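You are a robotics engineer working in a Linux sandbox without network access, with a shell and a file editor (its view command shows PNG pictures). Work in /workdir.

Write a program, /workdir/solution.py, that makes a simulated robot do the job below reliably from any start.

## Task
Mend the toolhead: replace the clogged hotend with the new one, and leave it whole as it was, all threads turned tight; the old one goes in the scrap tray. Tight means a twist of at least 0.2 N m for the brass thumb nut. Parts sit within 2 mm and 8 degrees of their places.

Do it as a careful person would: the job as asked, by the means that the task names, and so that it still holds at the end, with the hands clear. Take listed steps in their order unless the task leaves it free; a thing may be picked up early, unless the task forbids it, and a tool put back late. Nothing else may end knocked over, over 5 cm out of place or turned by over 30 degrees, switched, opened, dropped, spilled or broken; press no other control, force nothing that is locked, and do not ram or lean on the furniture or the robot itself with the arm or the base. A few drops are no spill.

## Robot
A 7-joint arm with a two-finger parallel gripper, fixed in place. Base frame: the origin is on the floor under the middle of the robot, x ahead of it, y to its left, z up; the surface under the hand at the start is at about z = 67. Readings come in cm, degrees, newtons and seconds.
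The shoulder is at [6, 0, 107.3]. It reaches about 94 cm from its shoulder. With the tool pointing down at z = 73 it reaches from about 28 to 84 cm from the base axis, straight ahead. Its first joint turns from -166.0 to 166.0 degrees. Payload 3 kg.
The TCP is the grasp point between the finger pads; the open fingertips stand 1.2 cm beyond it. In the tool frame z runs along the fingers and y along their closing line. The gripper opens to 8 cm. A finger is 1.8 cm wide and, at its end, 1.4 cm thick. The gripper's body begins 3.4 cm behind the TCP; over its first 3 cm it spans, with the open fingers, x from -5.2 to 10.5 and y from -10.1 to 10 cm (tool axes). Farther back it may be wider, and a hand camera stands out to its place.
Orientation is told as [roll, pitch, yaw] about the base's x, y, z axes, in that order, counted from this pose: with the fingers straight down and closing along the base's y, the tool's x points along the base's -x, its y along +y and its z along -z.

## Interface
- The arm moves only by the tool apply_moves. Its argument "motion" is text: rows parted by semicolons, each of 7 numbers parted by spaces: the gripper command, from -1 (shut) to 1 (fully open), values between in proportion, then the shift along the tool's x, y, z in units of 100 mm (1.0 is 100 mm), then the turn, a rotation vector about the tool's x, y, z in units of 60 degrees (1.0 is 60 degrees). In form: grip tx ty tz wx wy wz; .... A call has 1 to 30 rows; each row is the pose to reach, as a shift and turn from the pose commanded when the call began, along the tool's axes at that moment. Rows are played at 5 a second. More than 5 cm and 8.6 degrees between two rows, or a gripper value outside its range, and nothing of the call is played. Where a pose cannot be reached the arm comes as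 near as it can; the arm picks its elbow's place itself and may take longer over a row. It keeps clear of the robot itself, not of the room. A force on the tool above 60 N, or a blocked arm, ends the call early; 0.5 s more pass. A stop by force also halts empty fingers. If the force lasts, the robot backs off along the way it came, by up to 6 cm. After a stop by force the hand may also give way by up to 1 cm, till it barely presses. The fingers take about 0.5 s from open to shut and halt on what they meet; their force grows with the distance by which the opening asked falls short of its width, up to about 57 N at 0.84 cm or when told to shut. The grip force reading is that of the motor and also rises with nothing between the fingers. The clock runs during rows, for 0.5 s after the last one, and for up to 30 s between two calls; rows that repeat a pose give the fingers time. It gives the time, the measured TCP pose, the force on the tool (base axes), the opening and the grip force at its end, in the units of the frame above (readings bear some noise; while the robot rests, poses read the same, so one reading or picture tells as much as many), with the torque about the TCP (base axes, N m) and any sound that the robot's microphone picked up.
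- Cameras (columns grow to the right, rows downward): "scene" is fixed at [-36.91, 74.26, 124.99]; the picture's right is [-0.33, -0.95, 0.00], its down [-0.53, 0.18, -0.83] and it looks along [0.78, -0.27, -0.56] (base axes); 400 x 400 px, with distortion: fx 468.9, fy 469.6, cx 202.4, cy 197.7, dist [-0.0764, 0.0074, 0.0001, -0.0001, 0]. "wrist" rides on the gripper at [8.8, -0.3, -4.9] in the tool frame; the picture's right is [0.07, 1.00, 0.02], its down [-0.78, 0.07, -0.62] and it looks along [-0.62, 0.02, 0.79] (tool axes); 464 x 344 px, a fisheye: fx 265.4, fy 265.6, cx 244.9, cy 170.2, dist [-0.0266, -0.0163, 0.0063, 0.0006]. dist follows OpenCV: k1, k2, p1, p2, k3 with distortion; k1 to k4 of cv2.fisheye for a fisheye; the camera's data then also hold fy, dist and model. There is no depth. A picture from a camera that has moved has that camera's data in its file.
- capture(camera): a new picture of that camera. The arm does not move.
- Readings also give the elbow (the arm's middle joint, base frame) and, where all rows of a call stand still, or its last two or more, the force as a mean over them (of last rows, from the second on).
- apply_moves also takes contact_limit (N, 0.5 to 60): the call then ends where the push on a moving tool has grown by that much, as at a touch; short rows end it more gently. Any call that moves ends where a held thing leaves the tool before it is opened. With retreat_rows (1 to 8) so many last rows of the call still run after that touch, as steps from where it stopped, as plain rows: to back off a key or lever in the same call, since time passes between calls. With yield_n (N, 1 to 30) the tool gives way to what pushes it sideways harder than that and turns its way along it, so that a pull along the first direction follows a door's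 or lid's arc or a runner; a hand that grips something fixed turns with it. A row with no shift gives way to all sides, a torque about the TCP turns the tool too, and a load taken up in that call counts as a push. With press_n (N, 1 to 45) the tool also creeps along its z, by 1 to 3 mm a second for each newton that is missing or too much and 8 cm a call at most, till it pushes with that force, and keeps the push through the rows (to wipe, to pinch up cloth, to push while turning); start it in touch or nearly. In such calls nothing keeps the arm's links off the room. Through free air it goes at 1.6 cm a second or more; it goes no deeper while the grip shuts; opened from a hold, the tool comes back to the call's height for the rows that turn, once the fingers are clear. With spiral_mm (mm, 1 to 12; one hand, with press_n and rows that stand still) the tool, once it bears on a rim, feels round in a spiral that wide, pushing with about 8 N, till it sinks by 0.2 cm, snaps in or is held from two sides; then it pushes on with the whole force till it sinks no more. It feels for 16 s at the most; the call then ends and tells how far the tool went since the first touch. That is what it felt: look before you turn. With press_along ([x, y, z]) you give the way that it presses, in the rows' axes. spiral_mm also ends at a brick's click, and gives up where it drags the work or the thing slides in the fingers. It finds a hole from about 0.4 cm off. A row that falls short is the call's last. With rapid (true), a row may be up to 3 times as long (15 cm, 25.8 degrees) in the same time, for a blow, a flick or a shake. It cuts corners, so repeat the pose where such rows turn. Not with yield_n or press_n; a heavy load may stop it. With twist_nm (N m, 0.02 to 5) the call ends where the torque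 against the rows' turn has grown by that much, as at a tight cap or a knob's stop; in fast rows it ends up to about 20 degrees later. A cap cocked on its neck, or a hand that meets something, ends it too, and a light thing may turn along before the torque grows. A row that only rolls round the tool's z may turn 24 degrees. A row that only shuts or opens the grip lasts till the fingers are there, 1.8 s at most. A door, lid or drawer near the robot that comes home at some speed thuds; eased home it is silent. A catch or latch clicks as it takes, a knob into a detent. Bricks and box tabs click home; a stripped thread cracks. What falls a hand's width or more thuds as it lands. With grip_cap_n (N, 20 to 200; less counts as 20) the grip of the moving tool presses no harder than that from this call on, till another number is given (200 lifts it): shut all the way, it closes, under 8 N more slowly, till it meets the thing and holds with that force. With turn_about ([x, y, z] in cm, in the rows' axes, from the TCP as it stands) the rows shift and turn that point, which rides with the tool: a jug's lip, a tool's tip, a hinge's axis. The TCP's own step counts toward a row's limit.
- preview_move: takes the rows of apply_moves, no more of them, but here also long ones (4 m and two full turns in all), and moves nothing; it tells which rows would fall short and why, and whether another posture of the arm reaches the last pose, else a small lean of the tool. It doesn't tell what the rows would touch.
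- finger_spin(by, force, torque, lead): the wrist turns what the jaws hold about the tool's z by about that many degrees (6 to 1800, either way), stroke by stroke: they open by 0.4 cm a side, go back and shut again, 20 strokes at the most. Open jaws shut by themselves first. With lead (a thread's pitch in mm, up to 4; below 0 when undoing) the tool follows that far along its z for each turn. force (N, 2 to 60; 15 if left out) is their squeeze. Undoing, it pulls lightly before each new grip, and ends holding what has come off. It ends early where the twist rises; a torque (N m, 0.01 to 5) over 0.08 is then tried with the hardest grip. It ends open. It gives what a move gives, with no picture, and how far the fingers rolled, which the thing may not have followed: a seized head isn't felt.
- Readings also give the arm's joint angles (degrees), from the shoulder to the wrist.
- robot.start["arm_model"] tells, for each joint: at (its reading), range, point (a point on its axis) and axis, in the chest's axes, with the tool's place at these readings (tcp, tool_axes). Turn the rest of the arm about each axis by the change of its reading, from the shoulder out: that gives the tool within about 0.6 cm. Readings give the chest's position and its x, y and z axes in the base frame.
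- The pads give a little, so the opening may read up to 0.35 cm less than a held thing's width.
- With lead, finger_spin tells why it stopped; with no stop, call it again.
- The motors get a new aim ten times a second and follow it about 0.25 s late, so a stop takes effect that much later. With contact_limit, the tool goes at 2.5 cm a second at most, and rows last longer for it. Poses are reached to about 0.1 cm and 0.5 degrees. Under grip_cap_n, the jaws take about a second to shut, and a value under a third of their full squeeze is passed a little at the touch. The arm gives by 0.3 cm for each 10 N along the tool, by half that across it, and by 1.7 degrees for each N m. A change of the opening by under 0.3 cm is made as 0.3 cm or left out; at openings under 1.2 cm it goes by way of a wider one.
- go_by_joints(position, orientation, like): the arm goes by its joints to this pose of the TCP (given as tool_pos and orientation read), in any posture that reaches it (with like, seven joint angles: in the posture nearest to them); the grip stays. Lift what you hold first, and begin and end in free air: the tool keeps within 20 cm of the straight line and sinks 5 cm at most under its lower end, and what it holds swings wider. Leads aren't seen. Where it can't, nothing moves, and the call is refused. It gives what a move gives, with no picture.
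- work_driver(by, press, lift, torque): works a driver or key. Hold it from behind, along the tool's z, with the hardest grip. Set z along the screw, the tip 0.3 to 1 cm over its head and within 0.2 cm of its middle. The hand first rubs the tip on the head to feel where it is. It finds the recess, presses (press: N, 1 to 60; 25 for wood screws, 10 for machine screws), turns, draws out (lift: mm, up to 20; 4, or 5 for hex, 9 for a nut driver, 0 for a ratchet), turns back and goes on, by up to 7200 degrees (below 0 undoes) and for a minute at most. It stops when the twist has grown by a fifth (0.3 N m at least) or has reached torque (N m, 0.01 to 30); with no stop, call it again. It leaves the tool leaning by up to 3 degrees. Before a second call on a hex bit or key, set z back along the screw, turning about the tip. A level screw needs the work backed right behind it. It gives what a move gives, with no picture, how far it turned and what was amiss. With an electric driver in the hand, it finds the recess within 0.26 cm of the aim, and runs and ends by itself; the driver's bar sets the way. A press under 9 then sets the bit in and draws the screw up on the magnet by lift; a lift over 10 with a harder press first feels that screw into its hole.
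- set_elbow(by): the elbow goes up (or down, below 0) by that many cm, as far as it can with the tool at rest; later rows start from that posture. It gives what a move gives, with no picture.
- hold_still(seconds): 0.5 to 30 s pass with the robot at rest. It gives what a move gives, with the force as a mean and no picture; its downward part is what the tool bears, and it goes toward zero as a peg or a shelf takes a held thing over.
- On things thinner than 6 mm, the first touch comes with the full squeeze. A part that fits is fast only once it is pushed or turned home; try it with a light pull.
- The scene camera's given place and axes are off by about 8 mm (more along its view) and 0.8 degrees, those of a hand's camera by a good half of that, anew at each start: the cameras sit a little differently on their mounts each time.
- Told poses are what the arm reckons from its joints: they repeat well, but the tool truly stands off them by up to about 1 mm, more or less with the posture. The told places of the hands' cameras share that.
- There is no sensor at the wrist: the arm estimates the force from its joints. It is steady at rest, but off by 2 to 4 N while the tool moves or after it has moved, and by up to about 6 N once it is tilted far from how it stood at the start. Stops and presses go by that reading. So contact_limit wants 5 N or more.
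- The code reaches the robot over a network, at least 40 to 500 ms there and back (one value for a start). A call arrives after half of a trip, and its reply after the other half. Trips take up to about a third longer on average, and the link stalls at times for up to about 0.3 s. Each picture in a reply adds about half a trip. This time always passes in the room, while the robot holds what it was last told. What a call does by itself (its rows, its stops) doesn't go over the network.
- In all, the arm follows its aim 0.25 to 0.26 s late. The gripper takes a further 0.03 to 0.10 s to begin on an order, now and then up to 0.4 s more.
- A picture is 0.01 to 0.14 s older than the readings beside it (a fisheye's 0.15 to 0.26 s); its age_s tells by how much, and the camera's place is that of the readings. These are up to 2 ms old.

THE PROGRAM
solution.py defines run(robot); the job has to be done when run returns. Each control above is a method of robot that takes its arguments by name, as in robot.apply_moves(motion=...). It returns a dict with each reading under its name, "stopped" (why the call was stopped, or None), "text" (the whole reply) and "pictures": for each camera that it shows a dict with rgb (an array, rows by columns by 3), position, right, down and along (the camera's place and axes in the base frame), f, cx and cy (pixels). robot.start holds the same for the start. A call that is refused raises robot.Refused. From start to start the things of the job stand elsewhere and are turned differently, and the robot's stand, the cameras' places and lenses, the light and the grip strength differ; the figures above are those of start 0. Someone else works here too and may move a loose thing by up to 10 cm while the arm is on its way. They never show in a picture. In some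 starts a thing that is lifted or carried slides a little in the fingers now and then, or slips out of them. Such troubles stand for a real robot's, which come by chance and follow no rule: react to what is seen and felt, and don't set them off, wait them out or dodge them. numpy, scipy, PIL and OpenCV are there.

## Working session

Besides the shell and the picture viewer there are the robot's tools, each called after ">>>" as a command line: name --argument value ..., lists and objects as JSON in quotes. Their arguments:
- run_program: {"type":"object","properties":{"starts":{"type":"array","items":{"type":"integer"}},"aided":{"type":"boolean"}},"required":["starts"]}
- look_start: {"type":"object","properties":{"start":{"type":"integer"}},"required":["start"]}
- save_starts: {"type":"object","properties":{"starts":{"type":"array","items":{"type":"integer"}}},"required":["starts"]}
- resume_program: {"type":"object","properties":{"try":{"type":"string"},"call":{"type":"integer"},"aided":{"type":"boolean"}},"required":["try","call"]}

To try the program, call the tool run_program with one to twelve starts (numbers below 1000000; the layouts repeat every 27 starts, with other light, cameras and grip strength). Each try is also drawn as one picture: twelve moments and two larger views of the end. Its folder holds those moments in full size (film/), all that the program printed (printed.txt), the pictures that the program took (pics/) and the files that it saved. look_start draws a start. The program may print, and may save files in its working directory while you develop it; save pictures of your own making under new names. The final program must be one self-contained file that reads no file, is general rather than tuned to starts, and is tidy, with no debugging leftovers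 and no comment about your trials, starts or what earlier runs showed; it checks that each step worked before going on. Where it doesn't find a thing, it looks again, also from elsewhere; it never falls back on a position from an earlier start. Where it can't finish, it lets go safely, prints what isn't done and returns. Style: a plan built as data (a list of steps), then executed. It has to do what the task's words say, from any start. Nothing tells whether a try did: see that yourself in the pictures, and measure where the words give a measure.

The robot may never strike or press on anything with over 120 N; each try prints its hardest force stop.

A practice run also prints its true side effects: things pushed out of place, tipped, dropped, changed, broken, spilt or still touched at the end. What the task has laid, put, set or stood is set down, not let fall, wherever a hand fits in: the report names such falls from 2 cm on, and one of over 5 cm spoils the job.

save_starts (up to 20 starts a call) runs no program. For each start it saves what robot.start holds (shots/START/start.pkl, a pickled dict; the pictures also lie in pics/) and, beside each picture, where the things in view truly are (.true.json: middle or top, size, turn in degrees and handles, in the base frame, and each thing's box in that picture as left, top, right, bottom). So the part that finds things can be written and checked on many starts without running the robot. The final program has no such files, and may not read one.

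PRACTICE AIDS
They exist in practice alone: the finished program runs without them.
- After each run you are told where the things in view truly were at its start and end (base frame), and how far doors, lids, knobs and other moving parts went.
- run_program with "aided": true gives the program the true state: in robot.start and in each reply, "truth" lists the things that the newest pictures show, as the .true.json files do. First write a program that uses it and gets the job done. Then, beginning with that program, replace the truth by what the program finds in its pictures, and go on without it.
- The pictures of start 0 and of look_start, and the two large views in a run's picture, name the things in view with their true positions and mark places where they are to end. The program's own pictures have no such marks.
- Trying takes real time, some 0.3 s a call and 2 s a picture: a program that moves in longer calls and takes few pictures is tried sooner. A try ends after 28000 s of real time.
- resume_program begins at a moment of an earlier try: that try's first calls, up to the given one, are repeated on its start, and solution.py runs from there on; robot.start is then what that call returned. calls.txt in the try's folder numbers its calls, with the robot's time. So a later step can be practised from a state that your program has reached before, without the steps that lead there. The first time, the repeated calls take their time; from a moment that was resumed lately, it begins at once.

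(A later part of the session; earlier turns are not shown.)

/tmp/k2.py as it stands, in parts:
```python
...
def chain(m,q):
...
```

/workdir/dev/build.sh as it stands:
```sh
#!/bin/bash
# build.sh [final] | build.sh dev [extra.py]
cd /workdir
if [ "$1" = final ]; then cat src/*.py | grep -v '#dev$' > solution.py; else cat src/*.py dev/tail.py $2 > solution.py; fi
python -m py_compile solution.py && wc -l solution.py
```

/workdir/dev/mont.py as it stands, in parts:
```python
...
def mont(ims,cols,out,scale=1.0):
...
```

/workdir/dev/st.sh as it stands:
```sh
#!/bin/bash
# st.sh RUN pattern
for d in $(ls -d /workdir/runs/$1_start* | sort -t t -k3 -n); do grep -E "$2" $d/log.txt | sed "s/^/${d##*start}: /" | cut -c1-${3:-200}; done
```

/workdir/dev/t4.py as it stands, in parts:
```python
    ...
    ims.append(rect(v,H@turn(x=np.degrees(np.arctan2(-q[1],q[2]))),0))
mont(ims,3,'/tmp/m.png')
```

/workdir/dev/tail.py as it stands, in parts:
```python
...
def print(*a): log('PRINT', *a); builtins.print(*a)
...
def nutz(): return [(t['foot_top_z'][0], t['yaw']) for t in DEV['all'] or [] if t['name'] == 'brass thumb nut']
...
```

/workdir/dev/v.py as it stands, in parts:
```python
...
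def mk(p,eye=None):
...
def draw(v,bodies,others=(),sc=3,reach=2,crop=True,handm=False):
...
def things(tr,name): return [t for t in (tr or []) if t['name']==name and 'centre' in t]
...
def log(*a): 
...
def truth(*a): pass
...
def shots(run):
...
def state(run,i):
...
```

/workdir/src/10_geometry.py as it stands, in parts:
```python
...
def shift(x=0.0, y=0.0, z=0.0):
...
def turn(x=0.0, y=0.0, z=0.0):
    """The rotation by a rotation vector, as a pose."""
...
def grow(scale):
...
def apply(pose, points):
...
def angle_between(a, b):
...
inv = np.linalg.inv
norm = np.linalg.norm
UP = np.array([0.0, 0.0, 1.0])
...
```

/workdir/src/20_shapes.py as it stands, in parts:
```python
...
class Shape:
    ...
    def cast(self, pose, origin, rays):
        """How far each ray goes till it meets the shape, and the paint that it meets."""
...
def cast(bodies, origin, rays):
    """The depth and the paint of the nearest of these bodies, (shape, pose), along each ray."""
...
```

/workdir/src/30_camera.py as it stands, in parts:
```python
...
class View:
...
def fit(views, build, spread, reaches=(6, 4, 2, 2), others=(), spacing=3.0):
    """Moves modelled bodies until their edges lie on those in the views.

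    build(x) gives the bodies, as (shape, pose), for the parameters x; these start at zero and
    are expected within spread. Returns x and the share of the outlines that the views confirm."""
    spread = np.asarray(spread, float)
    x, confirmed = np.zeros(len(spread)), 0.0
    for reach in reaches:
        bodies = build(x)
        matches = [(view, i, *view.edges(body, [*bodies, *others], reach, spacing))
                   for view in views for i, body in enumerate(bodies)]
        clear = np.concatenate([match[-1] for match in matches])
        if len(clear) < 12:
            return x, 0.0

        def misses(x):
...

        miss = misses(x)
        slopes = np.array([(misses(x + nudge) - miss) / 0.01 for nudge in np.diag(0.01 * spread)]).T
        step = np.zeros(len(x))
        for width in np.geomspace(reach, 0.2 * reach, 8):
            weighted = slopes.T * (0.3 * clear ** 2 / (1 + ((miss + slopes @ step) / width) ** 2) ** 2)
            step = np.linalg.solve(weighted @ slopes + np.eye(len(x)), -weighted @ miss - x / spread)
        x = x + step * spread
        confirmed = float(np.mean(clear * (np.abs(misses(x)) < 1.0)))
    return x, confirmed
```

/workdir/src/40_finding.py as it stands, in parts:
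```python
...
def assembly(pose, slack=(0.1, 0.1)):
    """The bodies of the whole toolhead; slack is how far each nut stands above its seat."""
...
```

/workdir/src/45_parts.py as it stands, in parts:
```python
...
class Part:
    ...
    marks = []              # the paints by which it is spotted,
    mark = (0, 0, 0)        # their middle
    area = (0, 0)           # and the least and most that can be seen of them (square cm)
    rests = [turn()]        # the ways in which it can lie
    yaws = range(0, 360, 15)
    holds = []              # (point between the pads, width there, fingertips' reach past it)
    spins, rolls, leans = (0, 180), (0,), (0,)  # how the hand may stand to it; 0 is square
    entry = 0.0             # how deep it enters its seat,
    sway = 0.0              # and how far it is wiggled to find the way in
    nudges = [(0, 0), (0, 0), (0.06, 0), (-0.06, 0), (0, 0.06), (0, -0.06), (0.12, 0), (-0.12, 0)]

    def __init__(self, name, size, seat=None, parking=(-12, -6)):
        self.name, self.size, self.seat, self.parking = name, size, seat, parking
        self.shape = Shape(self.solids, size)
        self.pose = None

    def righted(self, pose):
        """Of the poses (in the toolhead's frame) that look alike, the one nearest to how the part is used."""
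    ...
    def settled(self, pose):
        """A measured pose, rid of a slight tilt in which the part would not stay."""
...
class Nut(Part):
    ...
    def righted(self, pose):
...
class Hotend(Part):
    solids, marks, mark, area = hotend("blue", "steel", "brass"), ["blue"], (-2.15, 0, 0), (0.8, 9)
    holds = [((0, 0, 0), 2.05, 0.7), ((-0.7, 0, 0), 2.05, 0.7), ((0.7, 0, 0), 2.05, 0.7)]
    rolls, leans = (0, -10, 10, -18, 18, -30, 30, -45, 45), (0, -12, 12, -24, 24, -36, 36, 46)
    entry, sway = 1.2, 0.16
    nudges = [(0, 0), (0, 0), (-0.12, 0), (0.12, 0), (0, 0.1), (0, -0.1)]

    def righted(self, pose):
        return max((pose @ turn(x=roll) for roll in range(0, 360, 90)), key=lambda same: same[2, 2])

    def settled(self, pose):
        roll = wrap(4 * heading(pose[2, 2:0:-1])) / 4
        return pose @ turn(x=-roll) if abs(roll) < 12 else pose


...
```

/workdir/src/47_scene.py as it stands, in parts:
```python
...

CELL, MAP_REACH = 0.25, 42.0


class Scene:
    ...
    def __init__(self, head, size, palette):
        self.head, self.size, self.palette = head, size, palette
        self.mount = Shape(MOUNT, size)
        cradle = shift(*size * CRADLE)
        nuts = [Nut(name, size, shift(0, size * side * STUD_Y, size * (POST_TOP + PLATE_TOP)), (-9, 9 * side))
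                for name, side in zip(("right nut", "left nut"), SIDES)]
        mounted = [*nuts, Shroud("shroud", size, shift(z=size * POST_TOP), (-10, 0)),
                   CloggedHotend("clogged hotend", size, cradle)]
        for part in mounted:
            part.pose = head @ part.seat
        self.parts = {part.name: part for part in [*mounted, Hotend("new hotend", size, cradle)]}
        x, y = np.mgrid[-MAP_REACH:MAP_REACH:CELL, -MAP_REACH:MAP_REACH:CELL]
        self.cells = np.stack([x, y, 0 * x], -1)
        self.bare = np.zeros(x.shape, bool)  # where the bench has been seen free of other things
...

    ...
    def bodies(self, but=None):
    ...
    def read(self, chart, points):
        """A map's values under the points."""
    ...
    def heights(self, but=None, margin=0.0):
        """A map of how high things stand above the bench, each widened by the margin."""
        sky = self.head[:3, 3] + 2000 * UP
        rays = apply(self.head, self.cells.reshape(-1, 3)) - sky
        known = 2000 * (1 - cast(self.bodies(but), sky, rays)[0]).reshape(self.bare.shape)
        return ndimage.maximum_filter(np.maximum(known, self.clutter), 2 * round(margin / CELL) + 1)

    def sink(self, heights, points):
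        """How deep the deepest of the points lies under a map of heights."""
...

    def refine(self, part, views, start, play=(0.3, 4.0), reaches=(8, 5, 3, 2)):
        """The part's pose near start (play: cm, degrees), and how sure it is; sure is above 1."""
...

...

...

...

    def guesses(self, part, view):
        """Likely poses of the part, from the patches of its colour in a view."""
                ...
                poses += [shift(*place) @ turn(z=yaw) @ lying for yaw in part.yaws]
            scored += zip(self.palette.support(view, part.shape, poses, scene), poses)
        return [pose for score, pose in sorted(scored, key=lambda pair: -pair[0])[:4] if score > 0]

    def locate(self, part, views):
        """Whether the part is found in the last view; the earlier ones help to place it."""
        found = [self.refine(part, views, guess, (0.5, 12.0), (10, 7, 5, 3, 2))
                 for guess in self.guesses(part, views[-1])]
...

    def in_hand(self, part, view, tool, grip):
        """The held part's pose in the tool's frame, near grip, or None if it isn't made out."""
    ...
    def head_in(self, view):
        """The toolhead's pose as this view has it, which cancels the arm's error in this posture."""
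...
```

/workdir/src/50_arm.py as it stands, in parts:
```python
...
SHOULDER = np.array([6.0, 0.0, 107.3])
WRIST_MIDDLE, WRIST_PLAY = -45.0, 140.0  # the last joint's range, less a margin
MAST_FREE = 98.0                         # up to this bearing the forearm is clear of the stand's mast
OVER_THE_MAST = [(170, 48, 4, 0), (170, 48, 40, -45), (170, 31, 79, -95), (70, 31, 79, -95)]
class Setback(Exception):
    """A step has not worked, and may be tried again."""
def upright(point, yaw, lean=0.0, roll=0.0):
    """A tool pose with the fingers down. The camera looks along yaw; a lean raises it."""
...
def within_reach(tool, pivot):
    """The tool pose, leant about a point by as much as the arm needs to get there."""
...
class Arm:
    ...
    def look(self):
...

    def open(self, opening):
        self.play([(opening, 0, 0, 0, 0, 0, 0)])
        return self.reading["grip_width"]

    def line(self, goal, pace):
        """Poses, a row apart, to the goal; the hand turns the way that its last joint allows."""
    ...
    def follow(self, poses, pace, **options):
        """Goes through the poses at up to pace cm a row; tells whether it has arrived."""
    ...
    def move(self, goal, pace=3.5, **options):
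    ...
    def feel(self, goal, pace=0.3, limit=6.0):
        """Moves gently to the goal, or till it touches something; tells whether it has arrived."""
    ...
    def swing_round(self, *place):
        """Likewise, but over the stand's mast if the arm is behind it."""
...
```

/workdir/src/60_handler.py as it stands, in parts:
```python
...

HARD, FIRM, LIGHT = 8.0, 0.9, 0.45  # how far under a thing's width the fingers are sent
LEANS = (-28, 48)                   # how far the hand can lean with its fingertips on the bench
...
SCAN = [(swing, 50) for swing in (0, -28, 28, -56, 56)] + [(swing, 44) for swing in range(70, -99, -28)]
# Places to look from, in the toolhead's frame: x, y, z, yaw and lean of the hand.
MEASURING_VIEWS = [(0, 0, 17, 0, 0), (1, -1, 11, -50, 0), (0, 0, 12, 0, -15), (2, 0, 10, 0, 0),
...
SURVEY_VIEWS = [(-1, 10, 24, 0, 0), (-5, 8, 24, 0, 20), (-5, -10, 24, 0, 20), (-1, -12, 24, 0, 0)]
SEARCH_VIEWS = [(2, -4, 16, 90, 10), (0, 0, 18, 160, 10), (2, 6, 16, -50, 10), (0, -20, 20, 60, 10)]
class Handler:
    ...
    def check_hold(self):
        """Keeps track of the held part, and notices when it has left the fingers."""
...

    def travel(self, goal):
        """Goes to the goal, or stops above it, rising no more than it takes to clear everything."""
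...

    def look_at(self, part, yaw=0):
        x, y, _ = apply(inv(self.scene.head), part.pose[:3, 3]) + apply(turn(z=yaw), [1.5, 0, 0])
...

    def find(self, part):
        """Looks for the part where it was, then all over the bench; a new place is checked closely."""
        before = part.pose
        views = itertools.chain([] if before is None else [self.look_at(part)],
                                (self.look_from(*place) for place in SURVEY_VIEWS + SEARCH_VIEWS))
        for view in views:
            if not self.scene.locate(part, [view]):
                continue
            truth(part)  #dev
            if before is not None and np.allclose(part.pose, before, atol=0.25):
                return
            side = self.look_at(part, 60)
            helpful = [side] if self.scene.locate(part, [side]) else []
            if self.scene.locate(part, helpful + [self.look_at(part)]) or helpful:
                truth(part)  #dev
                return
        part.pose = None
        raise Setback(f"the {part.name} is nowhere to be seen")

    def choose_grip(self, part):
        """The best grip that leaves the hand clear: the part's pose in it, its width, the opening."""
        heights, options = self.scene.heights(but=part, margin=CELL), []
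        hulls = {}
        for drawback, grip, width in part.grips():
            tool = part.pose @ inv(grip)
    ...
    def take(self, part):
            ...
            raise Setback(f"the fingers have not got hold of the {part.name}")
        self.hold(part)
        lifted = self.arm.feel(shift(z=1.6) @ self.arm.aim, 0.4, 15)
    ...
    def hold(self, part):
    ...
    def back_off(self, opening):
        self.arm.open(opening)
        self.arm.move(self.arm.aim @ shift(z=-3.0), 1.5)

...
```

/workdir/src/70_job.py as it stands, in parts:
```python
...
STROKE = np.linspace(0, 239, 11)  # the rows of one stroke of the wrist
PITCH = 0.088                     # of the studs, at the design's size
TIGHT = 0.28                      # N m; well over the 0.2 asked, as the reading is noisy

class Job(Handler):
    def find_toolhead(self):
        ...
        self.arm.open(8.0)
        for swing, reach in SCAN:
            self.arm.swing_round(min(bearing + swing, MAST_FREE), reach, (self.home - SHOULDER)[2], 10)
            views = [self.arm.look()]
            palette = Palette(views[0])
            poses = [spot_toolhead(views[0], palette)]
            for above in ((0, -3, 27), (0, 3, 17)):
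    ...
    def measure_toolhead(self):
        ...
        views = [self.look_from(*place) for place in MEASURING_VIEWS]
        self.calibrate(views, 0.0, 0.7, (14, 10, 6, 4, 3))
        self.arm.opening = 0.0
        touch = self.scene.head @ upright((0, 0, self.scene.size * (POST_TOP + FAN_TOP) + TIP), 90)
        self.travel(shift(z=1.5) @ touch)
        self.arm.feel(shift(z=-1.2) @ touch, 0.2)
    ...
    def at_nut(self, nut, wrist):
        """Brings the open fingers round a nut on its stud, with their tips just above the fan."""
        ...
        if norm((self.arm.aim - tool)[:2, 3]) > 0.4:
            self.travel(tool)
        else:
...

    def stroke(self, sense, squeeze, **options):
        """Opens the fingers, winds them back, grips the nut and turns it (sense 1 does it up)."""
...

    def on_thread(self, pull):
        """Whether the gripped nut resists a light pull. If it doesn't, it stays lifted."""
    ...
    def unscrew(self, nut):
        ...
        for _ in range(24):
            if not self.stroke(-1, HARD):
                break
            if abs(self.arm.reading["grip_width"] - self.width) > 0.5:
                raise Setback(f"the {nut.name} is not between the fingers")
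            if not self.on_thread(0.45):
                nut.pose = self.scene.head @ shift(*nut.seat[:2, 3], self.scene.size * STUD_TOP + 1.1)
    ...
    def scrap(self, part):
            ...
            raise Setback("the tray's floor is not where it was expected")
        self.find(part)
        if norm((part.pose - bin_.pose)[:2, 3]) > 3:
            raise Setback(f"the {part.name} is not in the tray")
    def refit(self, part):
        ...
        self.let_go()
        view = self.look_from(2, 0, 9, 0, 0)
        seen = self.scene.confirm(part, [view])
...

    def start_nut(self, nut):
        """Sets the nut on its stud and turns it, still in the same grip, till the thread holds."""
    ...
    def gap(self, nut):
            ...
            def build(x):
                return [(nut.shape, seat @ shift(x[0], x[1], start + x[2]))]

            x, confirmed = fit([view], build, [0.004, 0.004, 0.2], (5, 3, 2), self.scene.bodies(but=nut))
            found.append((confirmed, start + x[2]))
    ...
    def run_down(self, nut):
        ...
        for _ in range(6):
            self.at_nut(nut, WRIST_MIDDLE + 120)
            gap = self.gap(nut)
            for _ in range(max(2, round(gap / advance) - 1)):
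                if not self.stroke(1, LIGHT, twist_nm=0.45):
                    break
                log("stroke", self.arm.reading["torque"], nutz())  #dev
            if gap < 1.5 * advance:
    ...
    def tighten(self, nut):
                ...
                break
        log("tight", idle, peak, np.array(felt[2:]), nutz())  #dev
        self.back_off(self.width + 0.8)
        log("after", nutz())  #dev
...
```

```bash
cd /workdir && cat > dev/ed.py <<'E'
def sub(f,a,b):
    f='/workdir/src/'+[x for x in __import__('os').listdir('/workdir/src') if x.startswith(str(f))][0]
    s=open(f).read(); assert s.count(a)==1,(f,a,s.count(a)); open(f,'w').write(s.replace(a,b))
def between(f,a,b,new):
    f='/workdir/src/'+[x for x in __import__('os').listdir('/workdir/src') if x.startswith(str(f))][0]
    s=open(f).read(); i=s.index(a); j=s.index(b,i) if b else len(s); open(f,'w').write(s[:i]+new+s[j:])
E
python - <<'E'
exec(open('/workdir/dev/ed.py').read())
# camera: the least agreeing view counts
sub(30,'''the share of the outlines that the views confirm."""''','''the share of the outlines that every view confirms."""''')
sub(30,'''        confirmed = float(np.mean(clear * (np.abs(misses(x)) < 1.0)))
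    return x, confirmed''','''    agreed = clear * (np.abs(misses(x)) < 1.0)
    source = np.concatenate([np.full(len(match[-1]), views.index(match[0])) for match in matches])
    return x, min(agreed[source == i].sum() / max(np.sum(source == i), 12) for i in range(len(views)))''')
sub(30,'x, confirmed = np.zeros(len(spread)), 0.0','x = np.zeros(len(spread))')
# parts
sub(45,'''    holds = [((0, 0, 0), 2.05, 0.7), ((-0.7, 0, 0), 2.05, 0.7), ((0.7, 0, 0), 2.05, 0.7)]
    rolls, leans = (0, -10, 10, -18, 18, -30, 30, -45, 45), (0, -12, 12, -24, 24, -36, 36, 46)
''','''    holds = [((x, 0, 0), 2.05, 0.7) for x in (0, -0.7, 0.7, -2.2)] + [((2.4, 0, 0), 1.45, 0.6)]
    rolls, leans = (0, -5, 5, -10, 10, -18, 18, -30, 30, -45, 45), (0, -12, 12, -24, 24, -36, 36, 46)
''')
# scene
between(47,'    def refine(','    def guesses(','''    def refine(self, part, views, start, known=True):
        """The part's pose near where it is known or guessed to be, and how sure it is; sure is
        above 1. For a guess, its colours have to stand out from the surroundings."""
        scene = self.bodies(but=part)
        play, reaches = ((0.3, 4.0), (8, 5, 3, 2)) if known else ((0.5, 12.0), (10, 7, 5, 3, 2))

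        def build(x):
            return [(part.shape, shift(*x[:3]) @ start @ turn(*x[3:]))]

        x, confirmed = fit(views, build, np.repeat(play, 3), reaches, scene, spacing=2.0)
        pose = part.settled(build(x)[0][1])
        support = self.palette.support(views[-1], part.shape, [pose], scene)[0]
        log("refine", part.name, len(views), x, confirmed, support)  #dev
        return pose, min(confirmed / 0.25, known + support / 0.5)

    def note(self, part, pose):
        """Takes down a measured pose; a part that is seen in its seat has no play to speak of."""
        seated = part.seat is not None and np.allclose(pose, self.head @ part.seat, atol=0.35)
        part.pose = self.head @ part.seat if seated else pose

    def confirm(self, part, views):
        """Whether the part is still about where it was; its pose is brought up to date."""
        pose, sure = self.refine(part, views, part.pose)
        if sure > 1:
            self.note(part, pose)
        return sure > 1

    def buried(self, part, pose):
        """Whether the part, in this pose, would lie in or under other things."""
        sky, points = self.head[:3, 3] + SKY * UP, apply(pose, part.shape.skin[::3])
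        cover = SKY * (1 - cast(self.bodies(but=part), sky, points - sky)[0])
        return np.mean(np.maximum(cover, self.bench - points[:, 2]) > 0.6) > 0.2

''')
sub(47,'''        sky = self.head[:3, 3] + 2000 * UP''','''        sky = self.head[:3, 3] + SKY * UP''')
sub(47,'known = 2000 * (1','known = SKY * (1')
sub(47,'CELL, MAP_REACH = 0.25, 42.0','CELL, MAP_REACH = 0.25, 42.0\nSKY = 2000.0  # the height from which the maps are drawn')
sub(47,'''            scored += zip(self.palette.support(view, part.shape, poses, scene), poses)
        return [pose for score, pose in sorted(scored, key=lambda pair: -pair[0])[:4] if score > 0]
''','''            scored += zip(self.palette.support(view, part.shape, poses, scene), poses)
        scored.sort(key=lambda pair: -pair[0])
        return itertools.islice((pose for score, pose in scored if score > 0 and not self.buried(part, pose)), 4)
''')
between(47,'        found = [self.refine(part, views, guess','    def in_hand(','''        found = [self.refine(part, views, guess, known=False) for guess in self.guesses(part, views[-1])]
        found = [(self.head @ part.righted(inv(self.head) @ pose), sure)
                 for pose, sure in found if sure > 1 and not self.buried(part, pose)]
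        if part.pose is not None:
            pose, sure = self.refine(part, views, part.pose)
            found += [(pose, 1.2 * sure)] if sure > 1 else []
        if found:
            self.note(part, max(found, key=lambda pair: pair[1])[0])
        return bool(found)

''')
# arm
sub(50,'''    def open(self, opening):
        self.play([(opening, 0, 0, 0, 0, 0, 0)])
''','''    def open(self, opening, force=HARD):
        """Sends the fingers to an opening, and gives the one at which they halt."""
        self.play([(opening, 0, 0, 0, 0, 0, 0)], grip_cap_n=force)
''')
sub(50,'''MAST_FREE = 98.0  ''','''HARD, LIGHT = 200, 22                    # limits of the grip's force (N)
MAST_FREE = 98.0  ''')
# handler
between(60,'HARD, FIRM, LIGHT','# Places to look from','''SQUEEZE = 0.9      # how far under a thing's width the fingers are sent to carry it
LEANS = (-28, 48)  # how far the hand can lean with its fingertips on the bench

# Where the toolhead is looked for: degrees round from where the hand starts, and cm from the shoulder.
SCAN = [(swing + offset, reach) for reach, offset in ((57, 0), (64, -12), (46, -6))
        for swing in (0, -24, 24, -48, 48, -72, 72)]
''')
between(60,'    def travel(','    def look_at(','''    def travel(self, goal, opening=None):
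        """Goes to the goal, or stops above it, rising no more than it takes to clear everything.
        Empty fingers go to the opening once they are clear."""
        pace, opening = (2.0, self.arm.opening) if self.held else (3.5, opening)
        heights = self.scene.heights(but=self.held, margin=0.75)
        hull = np.vstack([self.hull(opening), self.hull(self.arm.reading["grip_width"])])
        path = np.array(self.arm.line(goal, pace))
        needed = path[:, 2, 3] + [self.scene.sink(heights, apply(pose, hull)) + 0.7 for pose in path]
        needed = ndimage.maximum_filter1d(needed, 3)
        arch = np.minimum(np.maximum.accumulate(needed), np.maximum.accumulate(needed[::-1])[::-1])
        path[:, 2, 3] = np.maximum(path[:, 2, 3], arch)
        arrived = (path[0] - self.arm.aim)[2, 3] < 0.3 or self.arm.follow(path[:1], pace)
        if arrived:
            self.arm.opening = opening
            arrived = self.arm.follow(path, pace)
        self.check_hold()
        if not arrived:
            self.arm.move(shift(z=2) @ self.arm.aim)
            raise Setback("the arm has not got where it was sent")

    def look_from(self, x, y, z, yaw, lean):
        head = self.scene.head
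        self.travel(within_reach(head @ upright((x, y, z), yaw, lean), apply(head, (x, y, 0))), 8.0)
        return self.arm.look()

''')
between(60,'    def find(','    def choose_grip(','''    def find(self, part):
        """Looks for the part where it was, then all over the bench; a new place is checked closely
        from two sides. Gives the views that show it."""
        before = part.pose
        views = itertools.chain([] if before is None else [self.look_at(part)],
                                (self.look_from(*place) for place in SURVEY_VIEWS + SEARCH_VIEWS))
        for view in views:
            if not self.scene.locate(part, [view]):
                continue
            truth(part)  #dev
            if before is not None and np.allclose(part.pose, before, atol=0.25):
                return [view]
            close = []
            for yaw in (60, 0):
                close.append(self.look_at(part, yaw))
                if not self.scene.locate(part, close):
                    close.pop()
            truth(part)  #dev
            if close:
                return close
        part.pose = None
        raise Setback(f"the {part.name} is nowhere to be seen")

''')
between(60,'''        self.find(part)
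        grip, width, self.arm.opening''','        self.hold(part)','''        views = self.find(part)
        grip, width, opening = self.choose_grip(part)
        self.travel(part.pose @ inv(grip) @ shift(z=-3.5), opening)
        if not self.scene.confirm(part, [*views, self.arm.look()]):
            raise Setback(f"the {part.name} is no longer where it was")
        truth(part)  #dev
        grip, width, opening = self.choose_grip(part)
        tool = part.pose @ inv(grip)
        self.travel(tool @ shift(z=-2.5), opening)
        self.arm.feel(tool @ shift(z=-2.0), 0.5)
        self.arm.feel(tool, 0.4)
        short = norm((self.arm.pose - tool)[:3, 3])
        if short > 0.35 or abs(self.arm.open(width - SQUEEZE, LIGHT) - width) > 0.45:
            self.missed.append(tool)
            self.back_off(opening)
            raise Setback(f"the fingers have not got hold of the {part.name}")
        self.arm.open(width - SQUEEZE)
''')
sub(60,'''        self.arm.open(opening)
        self.arm.move(self.arm.aim @ shift(z=-3.0), 1.5)''','''        self.arm.open(opening, LIGHT)
        self.arm.move(self.arm.aim @ shift(z=-3.0), 1.5)''')
# job
sub(70,'''        for swing, reach in SCAN:
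            self.arm.swing_round(min(bearing + swing, MAST_FREE), reach, (self.home - SHOULDER)[2], 10)
''','''        for swing, reach in SCAN:
            if bearing + swing > MAST_FREE:
                continue
            self.arm.swing_round(bearing + swing, reach, (self.home - SHOULDER)[2], 5)
''')
sub(70,'''        self.arm.opening = 0.0
''','')
sub(70,'self.travel(shift(z=1.5) @ touch)','self.travel(shift(z=1.5) @ touch, 0.0)')
sub(70,'            self.travel(tool)','            self.travel(tool, self.width + 0.8)')
between(70,'    def stroke(','    def on_thread(','''    def stroke(self, sense, force):
        """Opens the fingers, winds them back, grips the nut and turns it (sense 1 does it up).
        The wrist is given time to come to rest, or the grip would drag the nut back."""
        rows = [(self.width + 0.7, 0, 0, 0, 0, 0, -sense * angle) for angle in [*STROKE, *STROKE[[-1, -1]]]]
        rows += [(0, 0, 0, 0, 0, 0, -sense * angle) for angle in STROKE[::-1]]
        if not self.arm.play(rows, grip_cap_n=force):
            raise Setback("a stroke of the wrist has been cut short")
        if abs(self.arm.reading["grip_width"] - self.width) > 0.5:
            raise Setback("the nut is not between the fingers")

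''')
sub(70,'''            if not self.stroke(-1, HARD):
                break
            if abs(self.arm.reading["grip_width"] - self.width) > 0.5:
                raise Setback(f"the {nut.name} is not between the fingers")
''','''            self.stroke(-1, HARD)
''')
sub(70,'''                if not self.stroke(1, LIGHT, twist_nm=0.45):
                    break
''','''                self.stroke(1, LIGHT)
''')
between(70,'        view = self.look_from(2, 0, 9, 0, 0)','    def start_nut','''        views = [self.look_from(1, 2, 9, 70, 0), self.look_from(2, 0, 9, 0, 0)]
        part.pose, sure = self.scene.refine(part, views, part.pose)
        off = inv(self.scene.head_in(views[-1]) @ part.seat) @ part.pose
        log("sits", part.name, sure, off[:3, 3], angle_between(off[:3, 2], UP))  #dev
        truth(part)  #dev
        if sure < 1 or norm(off[:3, 3] * [1, 1, 0.7]) > part.leeway or angle_between(off[:3, 2], UP) > 7:
            raise Setback(f"the {part.name} does not sit right")
        part.pose = self.scene.head @ part.seat

''')
sub(45,'''    sway = 0.0              # and how far it is wiggled to find the way in
''','''    sway = 0.0              # how far it is wiggled to find the way in,
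    leeway = 0.14           # and how far off it may then seem to sit
''')
sub(45,'entry, sway = 1.2, 0.16','entry, sway, leeway = 1.2, 0.16, 0.25')
sub(70,'''        log("tight", idle, peak, np.array(felt[2:]), nutz())  #dev
''','''        else:
            self.at_nut(nut, WRIST_MIDDLE + 120)
            for _ in range(2):
                self.stroke(1, HARD)
        log("tight", idle, peak, np.array(felt[2:]), nutz())  #dev
''')
sub(70,'TIGHT = 0.28 ','TIGHT = 0.26 ')
E
dev/build.sh dev; python - <<'E'
exec(open('/workdir/dev/v.py').read())
import re
# min-over-views in calibrate; the gap picture with little agreement
for s in (1,3,4,6,7,9,11,17,22,24,26):
    r=f'029_start{s}'; t=open(f'/workdir/runs/{r}/log.txt').read(); i=int(re.findall(r'shot (\d+)',t[:t.index('calibrate')])[-1])
    _,sc=state(r,i+1); eye=shots(r)[i+1]['eye']; V=[mk(p,eye) for p in shots(r)[i-6:i+1]]
    print(s,[round(fit([v],lambda x:assembly(sc.head@grow(sc.size),x),[.1,.1],(2,2))[1],2) for v in V],end=' ')
    i=int(re.findall(r'shot (\d+)',t[:t.index('refine clogged')])[-1]); v,sc=state(r,i); p=sc.parts['clogged hotend']
    print(sc.locate(p,[v]),(inv(sc.head)@p.pose)[:3,3], re.findall(r'gap \w+ nut \S+ (\S+)',t))
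r='029_start3'; t=open(f'/workdir/runs/{r}/log.txt').read(); i=int(re.findall(r'shot (\d+)',t[:t.index(' gap right')])[-1]); ims=[]
for k,g in ((i,.75),(i+1,.09)):
    v,sc=state(r,k); n=sc.parts['right nut']; ims.append(draw(v,[(n.shape,sc.head_in(v)@n.seat@shift(z=g))],sc.bodies(n),sc=2,crop=False))
mont(ims,2,'/tmp/m.png')
E
```

```text
1501 solution.py
1 [np.float64(0.92), np.float64(0.88), np.float64(0.76), np.float64(0.85), np.float64(0.87), np.float64(0.71), np.float64(0.65)] True [-0.05  0.    2.46] ['0.89', '0.88', '0.73', '0.76']
3 [np.float64(0.89), np.float64(0.84), np.float64(0.73), np.float64(0.81), np.float64(0.85), np.float64(0.75), np.float64(0.69)] True [-0.05 -0.    2.68] ['0.32', '0.34', '0.71', '0.68']
4 [np.float64(0.9), np.float64(0.92), np.float64(0.8), np.float64(0.83), np.float64(0.9), np.float64(0.81), np.float64(0.71)] True [-0.05  0.    2.41] []
6 [np.float64(0.94), np.float64(0.89), np.float64(0.79), np.float64(0.89), np.float64(0.88), np.float64(0.79), np.float64(0.75)] True [-0.05  0.    2.3 ] ['0.90', '0.84', '0.82', '0.72']
7 [np.float64(0.88), np.float64(0.82), np.float64(0.79), np.float64(0.84), np.float64(0.85), np.float64(0.78), np.float64(0.83)] True [-0.05  0.    2.29] ['0.88', '0.77', '0.90', '0.85']
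9 [np.float64(0.85), np.float64(0.79), np.float64(0.69), np.float64(0.7), np.float64(0.76), np.float64(0.7), np.float64(0.71)] True [-0.05  0.    2.67] ['0.40', '0.78', '0.75', '0.71']
11 [np.float64(0.89), np.float64(0.78), np.float64(0.75), np.float64(0.82), np.float64(0.83), np.float64(0.81), np.float64(0.62)] True [-0.05  0.    2.25] ['0.89', '0.86', '0.80', '0.76']
17 [np.float64(0.91), np.float64(0.82), np.float64(0.82), np.float64(0.86), np.float64(0.87), np.float64(0.78), np.float64(0.82)] True [-0.05  0.    2.54] []
22 [np.float64(0.83), np.float64(0.82), np.float64(0.77), np.float64(0.8), np.float64(0.81), np.float64(0.69), np.float64(0.75)] True [-0.05  0.    2.69] ['0.79', '0.82', '0.74', '0.73']
24 [np.float64(0.91), np.float64(0.88), np.float64(0.81), np.float64(0.86), np.float64(0.91), np.float64(0.8), np.float64(0.67)] True [-0.05  0.    2.59] ['0.55', '0.45', '0.82', '0.84']
26 [np.float64(0.9), np.float64(0.83), np.float64(0.77), np.float64(0.81), np.float64(0.85), np.float64(0.73), np.float64(0.69)] True [-0.05  0.    2.64] []
```

View /tmp/m.png

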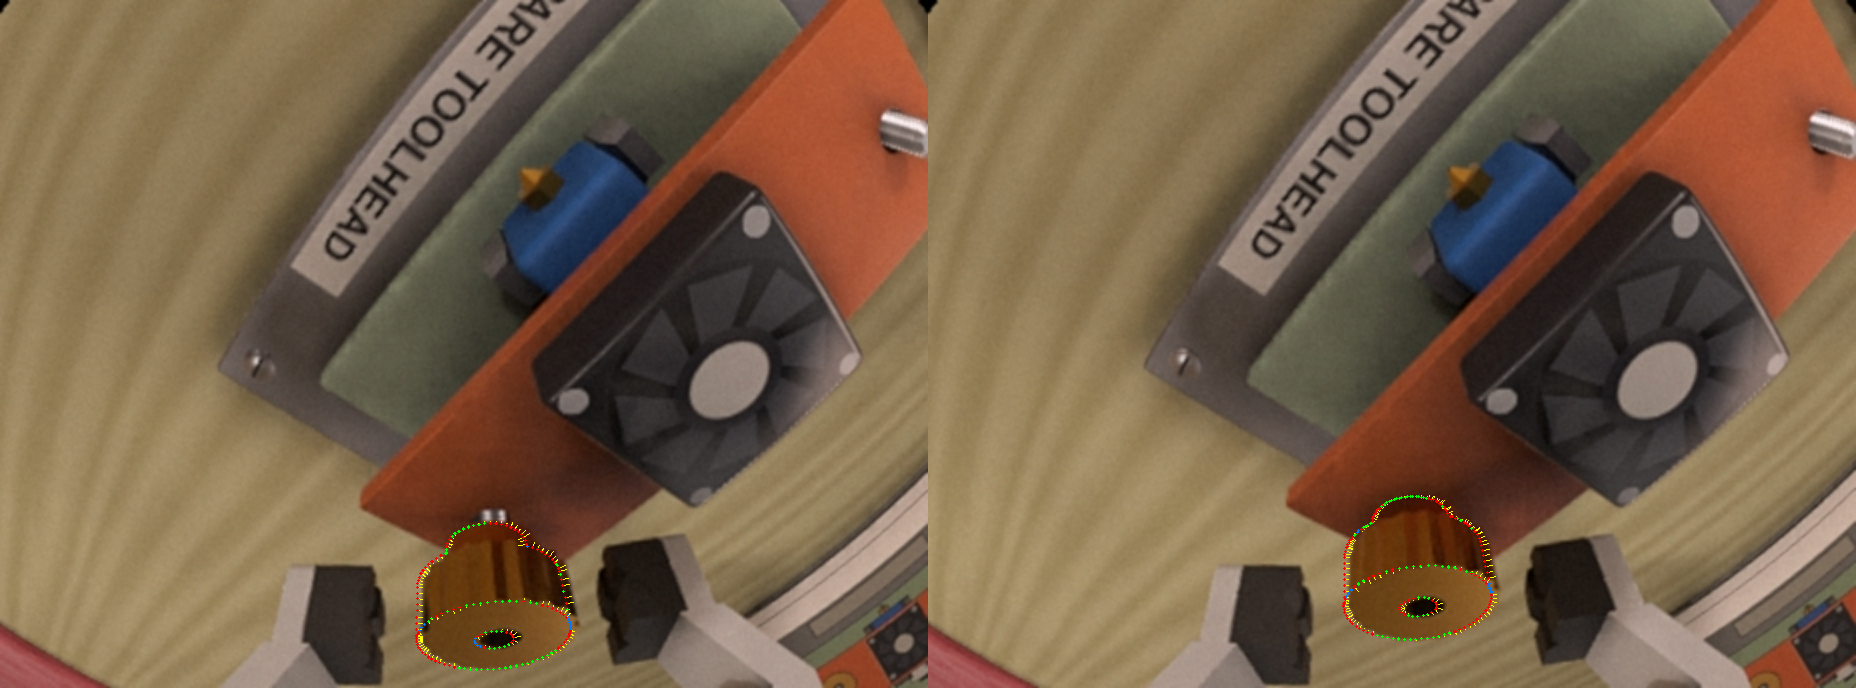

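```bash
cd /workdir && python - <<'E'
exec(open('/workdir/dev/ed.py').read())
sub(70,'seat @ shift(x[0], x[1], start + x[2]))]','shift(*x[1] * view.pose[:3, 0]) @ seat @ shift(z=start + x[0]))]')
sub(70,'[0.004, 0.004, 0.2]','[0.2, 0.1]')
sub(70,'start + x[2]))','start + x[0]))')
E
dev/build.sh dev
```

```text
1501 solution.py
```

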